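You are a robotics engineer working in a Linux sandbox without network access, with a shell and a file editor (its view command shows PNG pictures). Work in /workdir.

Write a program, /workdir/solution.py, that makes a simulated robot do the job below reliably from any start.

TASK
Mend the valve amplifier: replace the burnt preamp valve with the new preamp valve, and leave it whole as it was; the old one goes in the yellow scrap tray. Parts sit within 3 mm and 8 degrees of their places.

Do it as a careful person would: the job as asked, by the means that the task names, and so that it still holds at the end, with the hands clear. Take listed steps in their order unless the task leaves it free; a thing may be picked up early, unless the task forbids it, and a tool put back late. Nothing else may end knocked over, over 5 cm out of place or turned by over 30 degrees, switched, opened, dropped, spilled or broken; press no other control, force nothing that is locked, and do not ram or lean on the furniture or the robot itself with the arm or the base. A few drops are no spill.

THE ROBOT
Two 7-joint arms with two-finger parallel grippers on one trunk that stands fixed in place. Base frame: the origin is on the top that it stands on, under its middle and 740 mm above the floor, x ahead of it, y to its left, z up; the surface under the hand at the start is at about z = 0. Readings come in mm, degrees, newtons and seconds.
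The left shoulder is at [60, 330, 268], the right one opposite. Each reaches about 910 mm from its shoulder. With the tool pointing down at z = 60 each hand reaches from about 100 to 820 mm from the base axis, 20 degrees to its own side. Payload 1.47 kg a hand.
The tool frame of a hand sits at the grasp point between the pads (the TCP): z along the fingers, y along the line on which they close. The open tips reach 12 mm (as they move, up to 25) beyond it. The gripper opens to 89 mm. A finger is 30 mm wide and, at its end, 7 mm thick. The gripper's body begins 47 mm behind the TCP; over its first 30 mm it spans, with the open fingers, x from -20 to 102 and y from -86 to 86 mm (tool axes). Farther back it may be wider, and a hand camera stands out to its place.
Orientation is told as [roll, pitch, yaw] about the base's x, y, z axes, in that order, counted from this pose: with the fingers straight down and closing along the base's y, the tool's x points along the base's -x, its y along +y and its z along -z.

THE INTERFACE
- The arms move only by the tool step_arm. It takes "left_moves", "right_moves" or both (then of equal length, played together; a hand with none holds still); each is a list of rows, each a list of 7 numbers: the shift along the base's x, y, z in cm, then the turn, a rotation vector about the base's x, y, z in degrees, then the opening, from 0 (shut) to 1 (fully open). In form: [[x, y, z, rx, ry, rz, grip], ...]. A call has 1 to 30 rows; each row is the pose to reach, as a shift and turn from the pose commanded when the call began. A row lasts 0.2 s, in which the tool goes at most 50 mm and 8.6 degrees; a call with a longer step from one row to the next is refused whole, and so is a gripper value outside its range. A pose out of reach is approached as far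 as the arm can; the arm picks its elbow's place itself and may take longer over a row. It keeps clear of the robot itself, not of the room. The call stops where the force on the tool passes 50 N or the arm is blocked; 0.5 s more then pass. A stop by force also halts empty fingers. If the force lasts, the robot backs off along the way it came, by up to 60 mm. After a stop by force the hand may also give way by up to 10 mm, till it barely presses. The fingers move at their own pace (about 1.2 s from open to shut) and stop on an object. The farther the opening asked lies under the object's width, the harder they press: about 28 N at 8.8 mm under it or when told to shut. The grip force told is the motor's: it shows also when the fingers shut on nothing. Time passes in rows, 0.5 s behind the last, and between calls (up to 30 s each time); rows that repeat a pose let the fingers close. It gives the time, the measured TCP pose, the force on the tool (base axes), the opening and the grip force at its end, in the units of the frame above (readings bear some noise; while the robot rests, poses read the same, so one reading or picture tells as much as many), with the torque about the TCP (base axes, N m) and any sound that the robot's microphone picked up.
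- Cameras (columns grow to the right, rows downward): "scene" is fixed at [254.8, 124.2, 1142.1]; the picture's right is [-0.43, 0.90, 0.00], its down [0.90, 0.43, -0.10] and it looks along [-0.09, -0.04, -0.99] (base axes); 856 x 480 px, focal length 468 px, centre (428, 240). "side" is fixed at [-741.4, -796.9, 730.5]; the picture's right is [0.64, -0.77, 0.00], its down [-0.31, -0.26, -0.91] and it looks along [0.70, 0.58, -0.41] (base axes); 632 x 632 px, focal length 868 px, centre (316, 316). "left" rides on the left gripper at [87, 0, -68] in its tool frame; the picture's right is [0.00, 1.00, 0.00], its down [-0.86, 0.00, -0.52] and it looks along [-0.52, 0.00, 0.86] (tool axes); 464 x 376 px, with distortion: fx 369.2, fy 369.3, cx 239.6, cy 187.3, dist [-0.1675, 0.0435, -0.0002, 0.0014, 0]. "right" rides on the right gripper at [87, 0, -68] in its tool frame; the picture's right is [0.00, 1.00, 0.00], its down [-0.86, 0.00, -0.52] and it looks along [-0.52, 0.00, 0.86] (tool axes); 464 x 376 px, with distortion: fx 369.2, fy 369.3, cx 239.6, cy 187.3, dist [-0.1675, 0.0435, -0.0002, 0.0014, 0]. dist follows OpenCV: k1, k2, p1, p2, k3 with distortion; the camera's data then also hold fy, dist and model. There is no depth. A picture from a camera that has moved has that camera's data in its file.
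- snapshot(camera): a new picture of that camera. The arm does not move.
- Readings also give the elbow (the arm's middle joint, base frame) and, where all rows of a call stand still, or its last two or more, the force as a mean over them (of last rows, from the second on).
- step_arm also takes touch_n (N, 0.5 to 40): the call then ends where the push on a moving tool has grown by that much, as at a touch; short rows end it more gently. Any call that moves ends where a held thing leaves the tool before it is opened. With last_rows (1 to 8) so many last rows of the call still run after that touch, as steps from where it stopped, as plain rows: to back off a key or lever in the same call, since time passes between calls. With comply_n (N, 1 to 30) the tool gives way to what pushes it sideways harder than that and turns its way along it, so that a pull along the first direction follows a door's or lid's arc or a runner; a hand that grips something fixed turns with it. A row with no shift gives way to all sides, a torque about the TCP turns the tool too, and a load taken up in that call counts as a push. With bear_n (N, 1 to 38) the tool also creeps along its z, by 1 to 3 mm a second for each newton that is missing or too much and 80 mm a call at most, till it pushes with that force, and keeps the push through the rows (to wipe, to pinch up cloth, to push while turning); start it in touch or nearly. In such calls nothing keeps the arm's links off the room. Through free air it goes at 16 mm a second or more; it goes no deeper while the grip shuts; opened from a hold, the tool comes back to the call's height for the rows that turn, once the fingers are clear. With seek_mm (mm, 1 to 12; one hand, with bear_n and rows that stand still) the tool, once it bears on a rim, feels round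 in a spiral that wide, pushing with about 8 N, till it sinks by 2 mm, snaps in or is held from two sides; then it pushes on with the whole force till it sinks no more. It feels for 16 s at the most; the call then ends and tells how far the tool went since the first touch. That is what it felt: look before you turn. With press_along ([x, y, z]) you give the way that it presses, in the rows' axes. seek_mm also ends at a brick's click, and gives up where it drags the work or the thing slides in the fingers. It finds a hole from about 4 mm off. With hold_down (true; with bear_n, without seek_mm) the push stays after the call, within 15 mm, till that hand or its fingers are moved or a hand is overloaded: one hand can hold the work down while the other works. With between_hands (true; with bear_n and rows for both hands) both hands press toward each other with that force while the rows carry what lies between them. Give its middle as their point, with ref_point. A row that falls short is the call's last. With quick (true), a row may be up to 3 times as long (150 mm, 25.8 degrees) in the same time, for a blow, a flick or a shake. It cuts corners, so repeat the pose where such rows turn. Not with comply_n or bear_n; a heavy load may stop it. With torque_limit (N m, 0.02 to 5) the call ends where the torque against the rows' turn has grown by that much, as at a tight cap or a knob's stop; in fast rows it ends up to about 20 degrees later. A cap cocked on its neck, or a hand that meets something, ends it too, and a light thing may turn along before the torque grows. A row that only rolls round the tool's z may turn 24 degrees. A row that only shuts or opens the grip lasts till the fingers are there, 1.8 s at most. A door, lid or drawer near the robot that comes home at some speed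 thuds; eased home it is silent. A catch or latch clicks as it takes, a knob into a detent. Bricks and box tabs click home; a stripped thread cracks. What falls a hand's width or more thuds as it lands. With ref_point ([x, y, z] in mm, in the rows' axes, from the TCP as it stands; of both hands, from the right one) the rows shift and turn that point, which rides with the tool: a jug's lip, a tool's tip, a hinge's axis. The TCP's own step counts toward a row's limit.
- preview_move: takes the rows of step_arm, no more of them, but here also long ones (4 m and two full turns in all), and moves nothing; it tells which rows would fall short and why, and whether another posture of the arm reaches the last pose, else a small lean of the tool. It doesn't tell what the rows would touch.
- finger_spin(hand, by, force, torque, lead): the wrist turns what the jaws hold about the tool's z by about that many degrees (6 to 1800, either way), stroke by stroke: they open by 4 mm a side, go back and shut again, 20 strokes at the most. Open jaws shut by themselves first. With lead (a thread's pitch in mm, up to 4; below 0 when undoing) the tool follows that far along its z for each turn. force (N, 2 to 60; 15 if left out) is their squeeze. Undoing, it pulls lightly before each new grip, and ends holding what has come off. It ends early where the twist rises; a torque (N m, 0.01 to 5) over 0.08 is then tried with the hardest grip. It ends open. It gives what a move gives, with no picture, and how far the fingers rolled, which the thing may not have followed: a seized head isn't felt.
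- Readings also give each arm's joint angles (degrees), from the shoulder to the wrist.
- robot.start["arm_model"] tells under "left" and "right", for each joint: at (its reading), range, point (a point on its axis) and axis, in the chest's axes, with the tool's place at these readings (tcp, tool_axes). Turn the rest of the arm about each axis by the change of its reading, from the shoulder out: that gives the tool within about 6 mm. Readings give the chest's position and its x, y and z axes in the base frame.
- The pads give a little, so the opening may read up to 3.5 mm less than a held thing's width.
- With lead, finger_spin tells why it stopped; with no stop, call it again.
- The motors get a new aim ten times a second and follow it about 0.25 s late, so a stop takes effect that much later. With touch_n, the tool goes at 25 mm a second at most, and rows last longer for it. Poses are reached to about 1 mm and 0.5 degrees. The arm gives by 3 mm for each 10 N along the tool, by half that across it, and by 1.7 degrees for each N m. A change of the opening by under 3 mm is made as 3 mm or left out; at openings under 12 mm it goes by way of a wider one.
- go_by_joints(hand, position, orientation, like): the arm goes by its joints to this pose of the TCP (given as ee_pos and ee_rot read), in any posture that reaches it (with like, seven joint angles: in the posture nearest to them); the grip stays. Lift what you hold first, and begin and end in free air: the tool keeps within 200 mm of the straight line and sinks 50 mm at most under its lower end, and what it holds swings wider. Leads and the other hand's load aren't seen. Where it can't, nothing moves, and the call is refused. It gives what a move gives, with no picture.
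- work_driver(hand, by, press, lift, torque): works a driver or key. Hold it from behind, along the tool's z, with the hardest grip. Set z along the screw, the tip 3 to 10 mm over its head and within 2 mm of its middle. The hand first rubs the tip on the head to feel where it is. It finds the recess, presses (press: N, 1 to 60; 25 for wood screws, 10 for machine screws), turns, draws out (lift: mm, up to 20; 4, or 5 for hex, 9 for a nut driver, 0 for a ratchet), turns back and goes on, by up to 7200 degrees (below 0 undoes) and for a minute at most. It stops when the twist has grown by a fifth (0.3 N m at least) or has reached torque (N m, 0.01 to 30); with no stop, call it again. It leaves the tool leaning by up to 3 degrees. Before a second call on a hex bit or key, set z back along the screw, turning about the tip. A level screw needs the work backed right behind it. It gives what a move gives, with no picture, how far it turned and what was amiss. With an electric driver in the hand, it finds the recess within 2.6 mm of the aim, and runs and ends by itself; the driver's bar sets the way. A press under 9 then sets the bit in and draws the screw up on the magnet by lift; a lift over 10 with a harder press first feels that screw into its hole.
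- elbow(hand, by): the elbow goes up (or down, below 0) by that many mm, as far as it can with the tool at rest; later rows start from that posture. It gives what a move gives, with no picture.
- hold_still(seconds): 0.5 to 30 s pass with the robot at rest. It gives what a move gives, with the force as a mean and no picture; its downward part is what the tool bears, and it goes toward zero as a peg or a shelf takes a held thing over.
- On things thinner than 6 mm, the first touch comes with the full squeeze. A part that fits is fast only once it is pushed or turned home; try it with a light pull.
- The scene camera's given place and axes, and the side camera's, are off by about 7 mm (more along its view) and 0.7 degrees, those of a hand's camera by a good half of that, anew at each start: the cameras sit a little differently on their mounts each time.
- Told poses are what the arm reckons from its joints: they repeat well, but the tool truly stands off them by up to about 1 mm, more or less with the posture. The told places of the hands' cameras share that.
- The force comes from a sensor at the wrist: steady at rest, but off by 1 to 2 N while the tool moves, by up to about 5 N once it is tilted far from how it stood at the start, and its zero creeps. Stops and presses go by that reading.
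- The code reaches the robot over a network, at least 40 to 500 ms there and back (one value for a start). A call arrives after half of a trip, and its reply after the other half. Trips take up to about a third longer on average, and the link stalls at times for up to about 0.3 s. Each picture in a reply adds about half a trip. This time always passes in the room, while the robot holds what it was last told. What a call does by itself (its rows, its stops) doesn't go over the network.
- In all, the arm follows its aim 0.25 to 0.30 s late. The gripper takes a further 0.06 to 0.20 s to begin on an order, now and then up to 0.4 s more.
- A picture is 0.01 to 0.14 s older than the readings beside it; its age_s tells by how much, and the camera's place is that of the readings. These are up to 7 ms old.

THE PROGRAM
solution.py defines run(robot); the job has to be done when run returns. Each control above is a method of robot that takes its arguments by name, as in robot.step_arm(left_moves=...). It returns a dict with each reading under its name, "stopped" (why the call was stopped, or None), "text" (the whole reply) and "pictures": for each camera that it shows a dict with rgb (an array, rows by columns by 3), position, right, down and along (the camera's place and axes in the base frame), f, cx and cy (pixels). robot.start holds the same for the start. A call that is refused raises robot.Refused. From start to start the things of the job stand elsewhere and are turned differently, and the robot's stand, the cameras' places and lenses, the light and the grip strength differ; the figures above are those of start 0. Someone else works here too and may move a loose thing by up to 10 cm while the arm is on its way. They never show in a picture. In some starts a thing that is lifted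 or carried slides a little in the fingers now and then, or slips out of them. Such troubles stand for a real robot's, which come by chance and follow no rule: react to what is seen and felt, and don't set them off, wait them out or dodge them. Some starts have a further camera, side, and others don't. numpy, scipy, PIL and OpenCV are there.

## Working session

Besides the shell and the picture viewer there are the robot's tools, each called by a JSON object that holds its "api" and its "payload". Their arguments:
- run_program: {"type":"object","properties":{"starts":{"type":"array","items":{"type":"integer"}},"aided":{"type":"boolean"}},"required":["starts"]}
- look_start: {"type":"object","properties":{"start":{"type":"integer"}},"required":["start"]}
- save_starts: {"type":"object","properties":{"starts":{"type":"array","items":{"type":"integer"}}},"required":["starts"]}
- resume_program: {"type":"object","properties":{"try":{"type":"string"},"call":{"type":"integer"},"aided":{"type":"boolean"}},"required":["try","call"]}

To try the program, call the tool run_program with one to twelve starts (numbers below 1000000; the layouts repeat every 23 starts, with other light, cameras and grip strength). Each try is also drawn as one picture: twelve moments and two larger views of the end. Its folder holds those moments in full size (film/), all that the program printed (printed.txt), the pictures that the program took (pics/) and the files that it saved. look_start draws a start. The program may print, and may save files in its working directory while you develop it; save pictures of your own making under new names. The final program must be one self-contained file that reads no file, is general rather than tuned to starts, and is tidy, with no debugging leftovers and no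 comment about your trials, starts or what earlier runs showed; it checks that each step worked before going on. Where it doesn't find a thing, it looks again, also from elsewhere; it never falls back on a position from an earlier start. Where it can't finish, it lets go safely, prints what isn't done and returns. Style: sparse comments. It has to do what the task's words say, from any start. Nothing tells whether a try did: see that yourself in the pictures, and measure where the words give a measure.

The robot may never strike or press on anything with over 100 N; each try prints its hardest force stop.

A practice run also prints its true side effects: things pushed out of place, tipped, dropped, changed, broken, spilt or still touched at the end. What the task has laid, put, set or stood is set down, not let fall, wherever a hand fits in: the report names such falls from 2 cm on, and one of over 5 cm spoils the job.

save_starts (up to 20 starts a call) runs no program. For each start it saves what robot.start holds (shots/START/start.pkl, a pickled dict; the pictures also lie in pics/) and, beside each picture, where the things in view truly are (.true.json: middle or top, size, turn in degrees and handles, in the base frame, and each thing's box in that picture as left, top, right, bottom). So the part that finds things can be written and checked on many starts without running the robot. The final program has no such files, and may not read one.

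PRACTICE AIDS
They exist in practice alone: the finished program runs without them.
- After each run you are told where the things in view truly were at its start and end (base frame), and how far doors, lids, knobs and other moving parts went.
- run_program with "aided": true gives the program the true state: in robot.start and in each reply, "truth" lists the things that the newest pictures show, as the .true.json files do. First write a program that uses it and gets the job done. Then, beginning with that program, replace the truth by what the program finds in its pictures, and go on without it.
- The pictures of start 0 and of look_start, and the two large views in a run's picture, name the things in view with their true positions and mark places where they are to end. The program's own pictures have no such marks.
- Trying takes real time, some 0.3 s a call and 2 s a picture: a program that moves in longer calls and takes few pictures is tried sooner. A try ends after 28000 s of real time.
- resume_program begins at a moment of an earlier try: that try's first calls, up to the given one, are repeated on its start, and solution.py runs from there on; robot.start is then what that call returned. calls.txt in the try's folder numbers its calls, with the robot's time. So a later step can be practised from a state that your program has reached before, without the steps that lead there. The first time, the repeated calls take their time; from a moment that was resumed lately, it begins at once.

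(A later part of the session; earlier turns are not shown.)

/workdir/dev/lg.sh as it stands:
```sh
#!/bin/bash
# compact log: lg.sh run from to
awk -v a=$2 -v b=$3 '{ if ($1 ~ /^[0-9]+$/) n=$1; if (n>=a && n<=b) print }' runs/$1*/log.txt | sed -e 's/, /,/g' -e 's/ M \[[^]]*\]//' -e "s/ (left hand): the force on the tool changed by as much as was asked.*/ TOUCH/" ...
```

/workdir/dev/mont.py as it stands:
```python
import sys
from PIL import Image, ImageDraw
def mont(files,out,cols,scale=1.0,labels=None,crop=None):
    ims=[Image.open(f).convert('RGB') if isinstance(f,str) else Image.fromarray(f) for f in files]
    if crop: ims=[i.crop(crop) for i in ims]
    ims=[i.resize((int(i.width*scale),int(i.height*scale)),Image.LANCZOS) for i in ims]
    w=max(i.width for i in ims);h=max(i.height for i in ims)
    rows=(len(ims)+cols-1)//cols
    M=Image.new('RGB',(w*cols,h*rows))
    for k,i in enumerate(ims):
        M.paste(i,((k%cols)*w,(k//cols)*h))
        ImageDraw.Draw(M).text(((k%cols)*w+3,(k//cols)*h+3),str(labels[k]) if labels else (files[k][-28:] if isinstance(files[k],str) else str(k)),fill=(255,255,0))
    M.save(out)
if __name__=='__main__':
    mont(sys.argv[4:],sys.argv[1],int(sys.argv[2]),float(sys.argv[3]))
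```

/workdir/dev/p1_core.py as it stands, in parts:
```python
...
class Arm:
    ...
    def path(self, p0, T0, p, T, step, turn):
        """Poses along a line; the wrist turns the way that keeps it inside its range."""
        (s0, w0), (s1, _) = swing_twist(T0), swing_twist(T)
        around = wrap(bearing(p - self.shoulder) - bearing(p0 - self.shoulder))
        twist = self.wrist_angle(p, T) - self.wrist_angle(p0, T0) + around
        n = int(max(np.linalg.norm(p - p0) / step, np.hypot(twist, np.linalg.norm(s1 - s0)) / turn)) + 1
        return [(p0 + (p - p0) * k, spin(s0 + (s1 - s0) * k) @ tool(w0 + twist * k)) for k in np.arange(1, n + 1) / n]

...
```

```bash
cd /workdir; dev/lg.sh 010_start18 0 100 190; python3 - <<'E'
import sys,glob; sys.path.insert(0,'dev')
from mont import mont
fs=sorted(glob.glob('runs/010_start18/v*.png'))+['runs/010_start18/room.png']
fs+=[fs[-1]]*(8-len(fs))
mont(fs[:8]+sorted(glob.glob('runs/010_start5/v*.png'))[2:]+['runs/010_start5/room.png'],'/tmp/m1.png',4,.8)
E
```

```text
1 go_b r t 2.4 [605.6,-377.1,326.3] [9.0,29.7,-91.5] F [0.5,0.7,2.5] w 88.8 J [99,-32,-98,94,-2,70,-88]  
2 go_b r t 4.3 [610.5,-516.5,409.2] [15.0,2.2,-108.1] F [0.6,1.1,1.3] w 88.8 J [141,-10,-157,79,-2,75,-88]  
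3 5.2 [317.4,39.7,410.3] [0.0,0.0,-0.1] F [0.1,-0.2,-0.1] w 88.8 J [37,-15,9,102,2,92,-134]  
4 go_b l t 7.9 [280.0,470.8,455.8] [-0.1,20.1,179.9] F [1.0,-0.4,0.3] w 88.8 J [-35,-49,-4,123,8,90,-37]  
5 snap survey
6 preview every row is in reach
7 11.0 [280.4,100.4,455.7] [-0.1,20.1,180.0] F [0.6,0.1,0.3] w 88.8 J [-34,-66,34,113,36,102,2]  
8 snap survey
9 preview every row is in reach
10 13.7 [260.7,-199.7,455.9] [-0.1,20.1,180.0] F [1.0,0.1,-0.3] w 88.8 J [-63,-51,77,53,45,107,44]  
11 snap survey
amp 0.45329875 [133.59  24.28  -0.51] 0.65
tray 0.91195893 [ 261. -327.    0.] 2
board [ 123. -207.    0.] -82
12 preview every row is in reach
13 19.2 [165.9,-121.9,250.2] [-0.1,0.1,-119.9] F [-0.1,-0.1,0.3] w 88.8 J [-25,-54,74,111,51,89,98]  
14 snap vfar
15 preview every row is in reach
16 22.5 [216.6,-226.0,249.6] [0.1,0.2,165.0] F [0.0,-0.5,0.2] w 88.8 J [-54,-44,103,84,42,84,33]  
17 snap vfar
18 preview left hand would fall short: row 5,6 (row 5: the arm is stretched; short by 9.0 mm and 2.0 degrees; no clear posture reaches the last pose from here; it does with the too
19 preview left hand would fall short: row 3,4,5,6 (row 3: the arm is stretched; short by 5.0 mm and 2.0 degrees; no clear posture reaches the last pose from here; it does with t
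20 preview left hand would fall short: row 4,5,6,7 (row 4: the arm is stretched; short by 31.0 mm and 7.0 degrees; no clear posture reaches the last pose from here; it does with 
21 preview left hand would fall short: row 3,4,5,6,7,8,9,10 (row 3: the arm is stretched; short by 9.0 mm and 1.0 degrees; no clear posture reaches the last pose from here; i
22 preview every row is in reach
23 24.6 [208.1,-249.5,250.4] [0.0,0.1,150.0] F [-0.1,-0.2,0.5] w 88.8 J [-59,-45,108,77,42,86,22]  
24 snap vfar
25 preview every row is in reach
26 28.4 [67.4,-150.2,200.8] [-0.2,0.2,-119.9] F [-0.5,-0.3,0.5] w 88.8 J [-14,-41,87,114,43,73,117]  
27 snap vnear
```

View /tmp/m1.png

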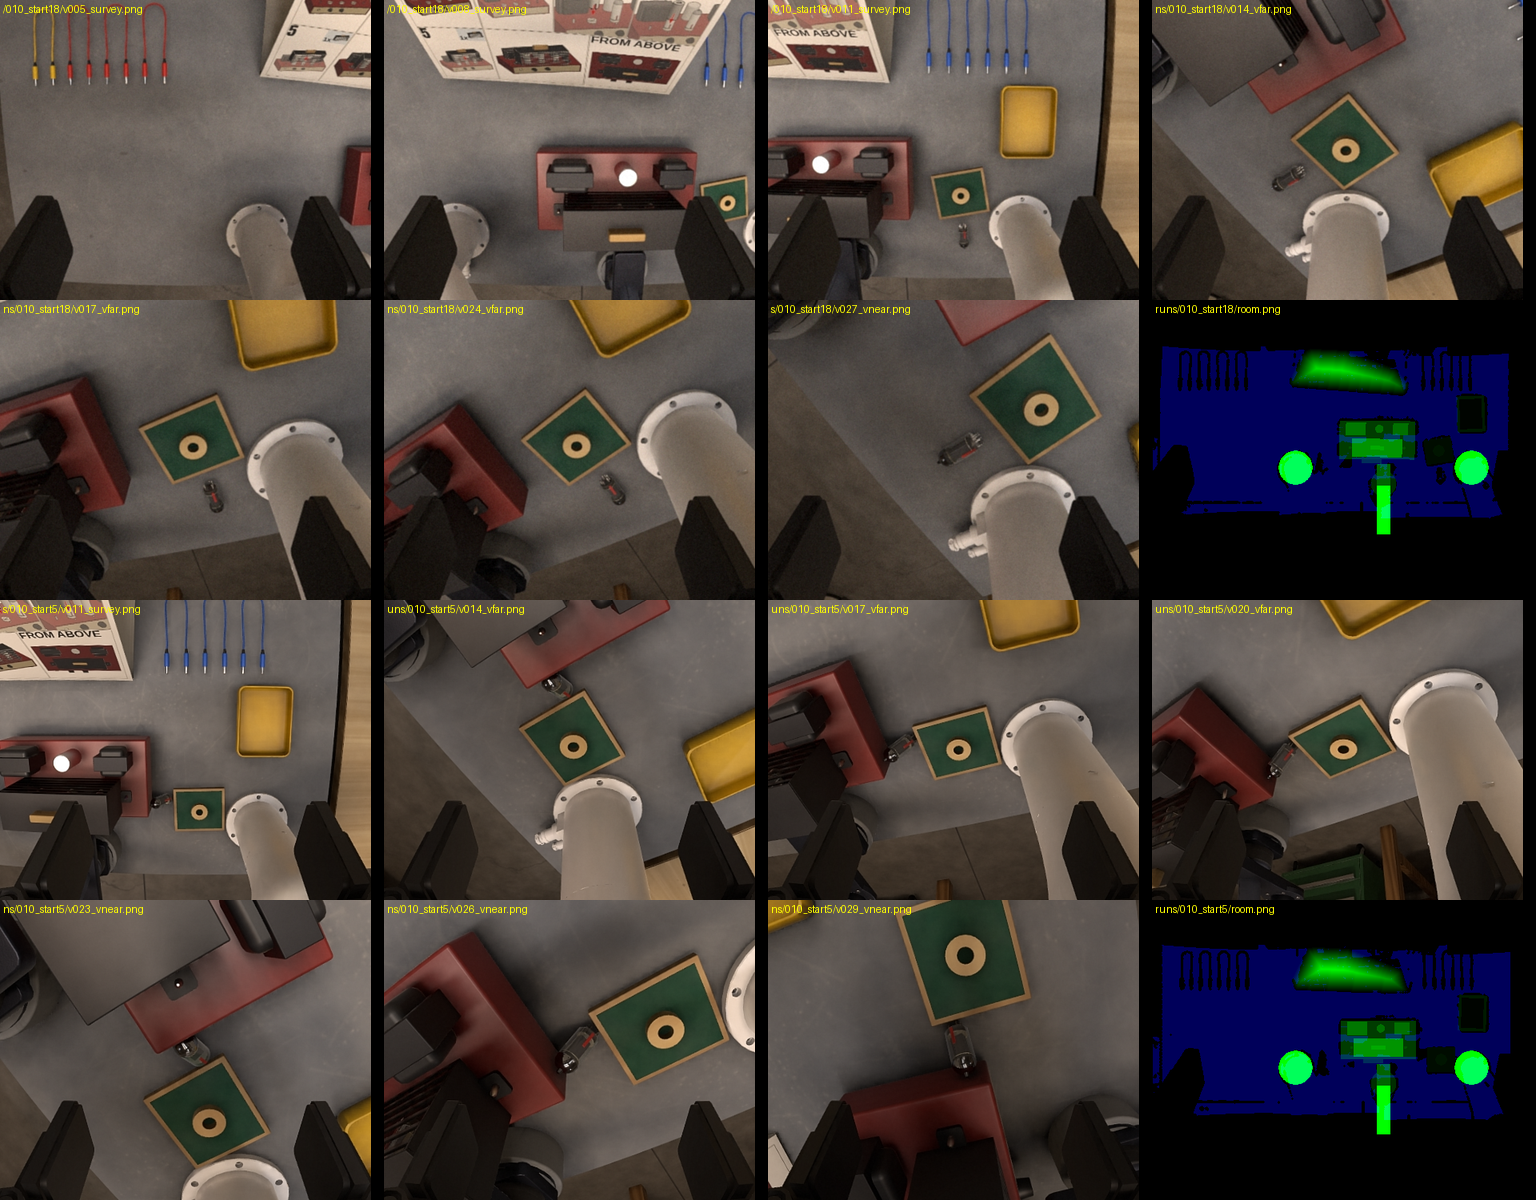

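```bash
cd /workdir/dev; ls -la; cat mk.sh; cat p1_core.py; cat p2_view.py
```

```text
total 112
drwxr-xr-x 2 agent agent 4096 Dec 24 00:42 .
drwxr-xr-x 8 agent agent 4096 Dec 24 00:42 ..
-rw-r--r-- 1 agent agent 6047 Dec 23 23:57 a1.py
-rw-r--r-- 1 agent agent  470 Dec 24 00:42 a2.py
-rw-r--r-- 1 agent agent 1457 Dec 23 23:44 arm.py
-rw-r--r-- 1 agent agent 2301 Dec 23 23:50 base.py
-rw-r--r-- 1 agent agent 1458 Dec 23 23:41 cam.py
-rw-r--r-- 1 agent agent 1840 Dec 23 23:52 dbg.py
-rw-r--r-- 1 agent agent 2255 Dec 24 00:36 ds.py
-rw-r--r-- 1 agent agent  871 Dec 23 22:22 e1.py
-rw-r--r-- 1 agent agent 1676 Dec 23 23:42 e2.py
-rw-r--r-- 1 agent agent 1503 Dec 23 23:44 e3.py
-rw-r--r-- 1 agent agent 1110 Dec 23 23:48 e4.py
-rw-r--r-- 1 agent agent  559 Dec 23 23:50 e5.py
-rw-r--r-- 1 agent agent 2552 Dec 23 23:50 kin.py
-rwxr-xr-x 1 agent agent  305 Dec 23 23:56 lg.sh
-rwxr-xr-x 1 agent agent  138 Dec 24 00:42 mk.sh
-rw-r--r-- 1 agent agent  819 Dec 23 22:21 mont.py
-rw-r--r-- 1 agent agent 5875 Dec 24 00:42 p1_core.py
-rw-r--r-- 1 agent agent 7192 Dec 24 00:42 p2_view.py
-rw-r--r-- 1 agent agent 3995 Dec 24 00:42 p3_room.py
-rw-r--r-- 1 agent agent 8223 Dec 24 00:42 p4_job.py
-rw-r--r-- 1 agent agent  720 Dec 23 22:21 summ.py
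#!/bin/bash
cd /workdir/dev; cat p1_core.py p2_view.py p3_*.py p4_job.py dbg.py $1 > ../solution.py; python3 -m py_compile ../solution.py
import cv2
import numpy as np
from scipy import ndimage
from scipy.spatial.transform import Rotation

UP = np.array([0., 0., 1.])
DOWN = np.diag([-1., 1., -1.])
OPEN = 88.9
DECK = 60.
LIGHTER, REDDER, WARMER = np.array([[.3, .5, .2], [.7, -.7, 0], [.7, .1, -.6]])


class Trouble(Exception):
    pass


def unit(v):
    return v / np.linalg.norm(v, axis=-1, keepdims=True)


def spin(rotvec):
    return cv2.Rodrigues(np.radians(np.asarray(rotvec, float)))[0]


def rotvec(M):
    return Rotation.from_matrix(M).as_rotvec(degrees=True)


def wrap(deg):
    return (deg + 180) % 360 - 180


def bearing(v):
    return np.degrees(np.arctan2(v[1], v[0]))


def tool(yaw, pitch=0., roll=0.):
    return spin([0, 0, yaw]) @ spin([0, pitch, 0]) @ spin([roll, 0, 0]) @ DOWN


def swing_twist(T):
    axis = np.cross(-UP, T[:, 2])
    swing = axis / max(np.linalg.norm(axis), 1e-9) * np.degrees(np.arccos(np.clip(-T[2, 2], -1, 1)))
    return swing, bearing((spin(-swing) @ T @ DOWN)[:, 0])


class Arm:
    def __init__(self, robot, side):
        self.robot, self.side = robot, side
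        start = robot.start
        model, chest = start['arm_model'][side], np.array(start['chest position'])
        self.at, self.limits = np.array(model['at']), np.array(model['range'])
        self.points, self.axes = np.array(model['point']) + chest, unit(np.array(model['axis']))
        self.tcp = np.array(model['tcp']) + chest
        self.tool_axes = Rotation.from_matrix(np.array(model['tool_axes']).T).as_matrix()
        self.shoulder = self.points[0]
        self.grip = OPEN
        self.read(start)
        self.p, self.T = self.pos, self.rot

    def read(self, reply):
        get = lambda key: np.array(reply[f'{self.side}_{key}'], float)
        self.pos, self.force, self.moment = get('ee_pos'), get('contact_force'), get('moment')
        self.rot = tool(*get('ee_rot')[::-1])
        self.width, self.joints = float(get('grip_width')), get('joint angles')
        self.text = reply['text']

    def forward(self, q):
        M, t, points, axes = np.eye(3), np.zeros(3), [], []
        for point, axis, angle in zip(self.points, self.axes, q - self.at):
            points.append(M @ point + t)
            axes.append(M @ axis)
            Q = spin(axis * angle)
            t, M = t + M @ (point - Q @ point), M @ Q
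        return M @ self.tcp + t, M @ self.tool_axes, np.array(points), np.array(axes)

    def wrist_angle(self, p, T):
        return wrap(swing_twist(T)[1] - 180 - bearing(p - self.shoulder))

    def posture(self, p, T):
        """Elbow-up joint angles for a pose, or None."""
        sign = self.axes[0, 2]
        q = np.array([sign * bearing(p - self.shoulder), -20, 0, 130, 0, 90, -sign * self.wrist_angle(p, T)])
        for i in range(45):
            x, M, points, axes = self.forward(q)
            error = np.r_[(p - x) / 300, cv2.Rodrigues(T @ M.T)[0].ravel()]
            J = np.r_[np.cross(axes, x - points).T / 300, axes.T]
            inverse = J.T @ np.linalg.inv(J @ J.T + 1e-4 * np.eye(6))
            relax = -np.radians(q) * [0, 0, .5, 0, .15, 0, 0] * (i < 35)
            dq = inverse @ error + (np.eye(7) - inverse @ J) @ relax
            dq *= min(1, .3 / max(abs(dq).max(), 1e-9))
            q = np.clip(q + np.degrees(dq), self.limits[:, 0] + 3, self.limits[:, 1] - 3)
        return q if np.linalg.norm(error) < 2e-3 else None

    def path(self, p0, T0, p, T, step, turn):
        """Poses along a line; the wrist turns the way that keeps it inside its range."""
        (s0, w0), (s1, _) = swing_twist(T0), swing_twist(T)
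        around = wrap(bearing(p - self.shoulder) - bearing(p0 - self.shoulder))
        twist = self.wrist_angle(p, T) - self.wrist_angle(p0, T0) + around
        n = int(max(np.linalg.norm(p - p0) / step, np.hypot(twist, np.linalg.norm(s1 - s0)) / turn)) + 1
        return [(p0 + (p - p0) * k, spin(s0 + (s1 - s0) * k) @ tool(w0 + twist * k)) for k in np.arange(1, n + 1) / n]

    def rows(self, poses):
        return [[*map(float, np.r_[(p - self.p) / 10, rotvec(T @ self.T.T)]), self.grip / OPEN] for p, T in poses]

    def play(self, poses, **options):
        reply = self.robot.step_arm(**{f'{self.side}_moves': self.rows(poses)}, **options)
        self.read(reply)
        done = not reply['stopped'] and 'out of reach' not in self.text
        if done and 'bear_n' not in options:
            self.p, self.T = poses[-1]
        else:
            self.p = self.pos
            if np.linalg.norm(rotvec(poses[-1][1] @ self.T.T)) > .01:
                self.T = self.rot
        return done

    def follow(self, poses, **options):
        return all(self.play(poses[i:i + 22], **options) for i in range(0, len(poses), 22))

    def move(self, p=None, T=None, grip=None, step=25, rest=0, **options):
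        self.grip = self.grip if grip is None else float(grip)
        poses = self.path(self.p, self.T, self.p if p is None else p, self.T if T is None else T, step, 7.5)
        return self.follow(poses + poses[-1:] * rest, **options)

    def reaches(self, poses):
        poses = poses[::-1 - len(poses) // 30][::-1]
        try:
            return 'every row is in reach' in self.robot.preview_move(**{f'{self.side}_moves': self.rows(poses)})['text']
        except self.robot.Refused:
            return False

    def by_joints(self, p, T, q):
        angles = Rotation.from_matrix(T @ DOWN).as_euler('xyz', degrees=True)
        try:
            reply = self.robot.go_by_joints(hand=self.side, position=[*map(float, p)],
                                            orientation=[*map(float, angles)], like=[*map(float, q)])
        except self.robot.Refused:
            return False
        self.read(reply)
        done = not reply['stopped'] and np.linalg.norm(self.pos - p) < 5
        self.p, self.T = (np.array(p, float), T) if done else (self.pos, self.rot)
        return done


def line(a, b, n=10):
    return np.linspace(np.array(a, float), np.array(b, float), n)


def frame(axis):
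    """Axes, as columns, whose z is the given direction."""
    across = unit(np.cross([.31, .95, 0], axis) + [1e-6, 0, 0])
    return np.c_[across, np.cross(axis, across), axis]


def circle(centre, axis, radius, n=28):
    angle = np.arange(n) * 2 * np.pi / n
    return centre + radius * np.c_[np.cos(angle), np.sin(angle)] @ frame(axis)[:, :2].T


def sample(image, uv):
    flat = np.float32(uv).reshape(-1, 1, 2)
    parts = [cv2.remap(image, flat[i:i + 32000], None, cv2.INTER_LINEAR, borderMode=cv2.BORDER_CONSTANT)
             for i in range(0, len(flat), 32000)]
    return np.concatenate(parts).reshape(uv.shape[:-1] + image.shape[2:])


def tip_reach(opening):
    return np.interp(opening, [0, 20, 42, 65, OPEN], [25.3, 25.6, 24.2, 20, 12])


def hand_boxes(opening):
    """The hand as boxes (low corner, high corner) in tool axes; the first six are the fingers."""
    y, z = opening / 2, tip_reach(opening)
    finger = [([-16, y, z - 42], [16, y + 7.5, z]), ([-9, y, z - 45], [9, y + 13, z - 12]),
              ([-21, y + 3, z - 58], [21, y + 22, z - 36])]
    links = [([-19, y + 3, z - 66], [19, y + 34, z - 52]), ([-19, 10, -68], [19, y + 46, z - 64])]
    mirror = lambda boxes: [([a[0], -b[1], a[2]], [b[0], -a[1], b[2]]) for a, b in boxes]
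    body = [([-25, -55, -110], [25, 55, -47]), ([-38, -45, -300], [45, 45, -75]), ([-58, -18, -125], [0, 18, -85]),
            ([40, -20, -115], [75, 20, -85]), ([75, -16, -105], [113, 16, -68])]
    return np.array(finger + mirror(finger) + links + mirror(links) + body, float)


def box_points(low, high, step):
    axes = [np.linspace(a, b, int((b - a) / step) + 2) for a, b in zip(low, high)]
    points = np.stack(np.meshgrid(*axes), -1).reshape(-1, 3)
    return points[((points == low) | (points == high)).any(1)]


def camera_axes(picture):
    return np.array([picture[key] for key in ('right', 'down', 'along')], float).T


def light_and_hue(rgb):
    logs = np.log(np.float32(rgb) + 10)
    return logs @ np.float32(LIGHTER), logs[..., ::2] - logs[..., 1:2]


class View:
    """A hand-camera picture, taken at the tool pose p, T; mount is the camera's place and axes on the tool."""

    def __init__(self, picture, p, T, mount, opening, grey=0.):
        self.K = np.array([[picture['f'], 0, picture['cx']], [0, picture.get('fy', picture['f']), picture['cy']], [0, 0, 1]])
        self.dist = np.array(picture.get('dist', np.zeros(5)), float)
        self.p, self.T, self.opening = p, T, opening
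        self.eye, self.axes = p + T @ mount[0], T @ mount[1]
        self.rgb = cv2.GaussianBlur(np.float32(picture['rgb']), (0, 0), .7)
        self.light, self.hue = light_and_hue(self.rgb)
        self.hue -= grey
        self.clear = np.ones_like(self.light)
        for low, high in hand_boxes(opening)[:6]:
            corners = self.pixel(self.p + box_points(low, high, 15) @ self.T.T)
            cv2.fillConvexPoly(self.clear, cv2.convexHull(np.int32(corners.round())), 0)
        self.clear = cv2.erode(self.clear, np.ones((5, 5)), borderValue=0)

    def pixel(self, points):
        x, y, z = np.moveaxis((points - self.eye) @ self.axes, -1, 0)
        x, y = x / np.maximum(z, 1), y / np.maximum(z, 1)
        k1, k2, p1, p2, k3 = self.dist
        r = np.minimum(x * x + y * y, 1.2)
        scale = 1 + r * (k1 + r * (k2 + r * k3)) + 2 * (p1 * y + p2 * x)
        return np.stack([x * scale + p2 * r, y * scale + p1 * r], -1) * self.K.diagonal()[:2] + self.K[:2, 2]

    def on_plane(self, uv, z):
        flat = cv2.undistortPoints(np.float64(uv).reshape(-1, 1, 2), self.K, self.dist)[:, 0]
        rays = np.c_[flat, np.ones(len(flat))] @ self.axes.T
        return self.eye + rays * (z - self.eye[2]) / np.minimum(rays[:, 2:], -.05)

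    def mask(self, colour):
        red, blue = self.hue[..., 0], self.hue[..., 1]
        return {'red': (red > .13) & (blue > -.15), 'wood': (red > .05) & (blue < -.18) & (blue > -.5),
                'yellow': (red > .05) & (blue < -.48), 'green': red < -.25,
                'grey': (abs(red) < .09) & (abs(blue) < .14)}[colour]

    def edges(self, uv, colour, reach):
        """The strongest edge across each point of a curve; colour, if known, is what grows toward its left."""
        normals = unit(np.gradient(uv, axis=0))[:, ::-1] * [1, -1]
        steps = np.arange(-reach - 1, reach + 1.1, .5)
        across = uv[:, None] + steps[:, None] * normals[:, None]
        profile = np.sqrt(sample(self.rgb, across))
        change = profile[:, 2:] - profile[:, :-2]
        strength = np.sqrt((change ** 2).mean(-1)) if colour is None else change @ colour
        best = strength[:, 1:-1].argmax(1) + 1
        before, peak, after = (strength[np.arange(len(uv)), best + i] for i in (-1, 0, 1))
        shift = steps[best + 1] + np.clip((after - before) / 4 / np.maximum(2 * peak - before - after, 1e-6), -.3, .3)
        seen = sample(self.clear, across[:, 2:-2]).min(1) > .5
        weight = np.clip(peak / .3 - .25, 0, 1) * (peak >= np.maximum(before, after))
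        return normals, uv + shift[:, None] * normals, weight * seen, seen


def fit(views, outline, guess, spread, reaches=(7, 4, 2, 2)):
    """Pulls a model's outline onto the edges in the pictures; also tells the share of it that met an edge."""
    guess = x = np.array(guess, float)
    trace = lambda x: [(view, view.pixel(points), colour) for view in views for points, colour in outline(x, view)]
    for reach in reaches:
        found = [view.edges(uv, colour, reach) for view, uv, colour in trace(x)]
        normals, targets, weights, seen = map(np.concatenate, zip(*found))
        gaps = lambda x: ((np.concatenate([uv for _, uv, _ in trace(x)]) - targets) * normals).sum(1)
        gap, step = gaps(x), np.zeros(len(x))
        J = np.array([gaps(x + nudge) - gap for nudge in np.diag(spread) / 100]).T * 100
        for _ in range(6):
            JW = J.T * weights / (1 + (4 * (gap + J @ step) / reach) ** 2)
            step = -np.linalg.solve(JW @ J + np.eye(len(x)), JW @ gap + (x - guess) / spread)
        x = x + step * spread
    return x, (weights * (abs(gaps(x)) < 1)).sum() / max(seen.sum(), len(seen) / 2)


def measure_mount(pictures, told):
    """Where the camera really sits on the hand, from the outline of the open fingers."""
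    mean = dict(pictures[0], rgb=np.mean([np.sqrt(np.float32(picture['rgb'])) for picture in pictures], 0) ** 2)
    view = View(mean, np.zeros(3), np.eye(3), told, OPEN)
    view.clear[1:-1, 1:-1] = 1
    edges = [line([15.4, 6.9, -5], [15.4, 6.9, 8]), line([15.4, 5.3, 10.8], [15.4, 3, 10.8], 6),
             line([11, 0, 11.85], [-11, 0, 11.85]), line([-14.9, 0, 7], [-14.9, 0, -3], 6)]
    mount = lambda x: (told[0] + x[:3], spin(x[3:]) @ told[1])

    def outline(x, view):
        eye, axes = mount(x)
        return [(told[0] + ((edge + [0, OPEN / 2, 0]) * [1, side, 1] - eye) @ axes @ told[1].T, -side * LIGHTER)
                for side in (1, -1) for edge in edges]

    x, share = fit([view], outline, np.zeros(6), [8, 8, 8, .4, .4, .4], (30, 22, 15, 10, 6, 3, 2, 2))
    return mount(x) if share > .7 else None
```

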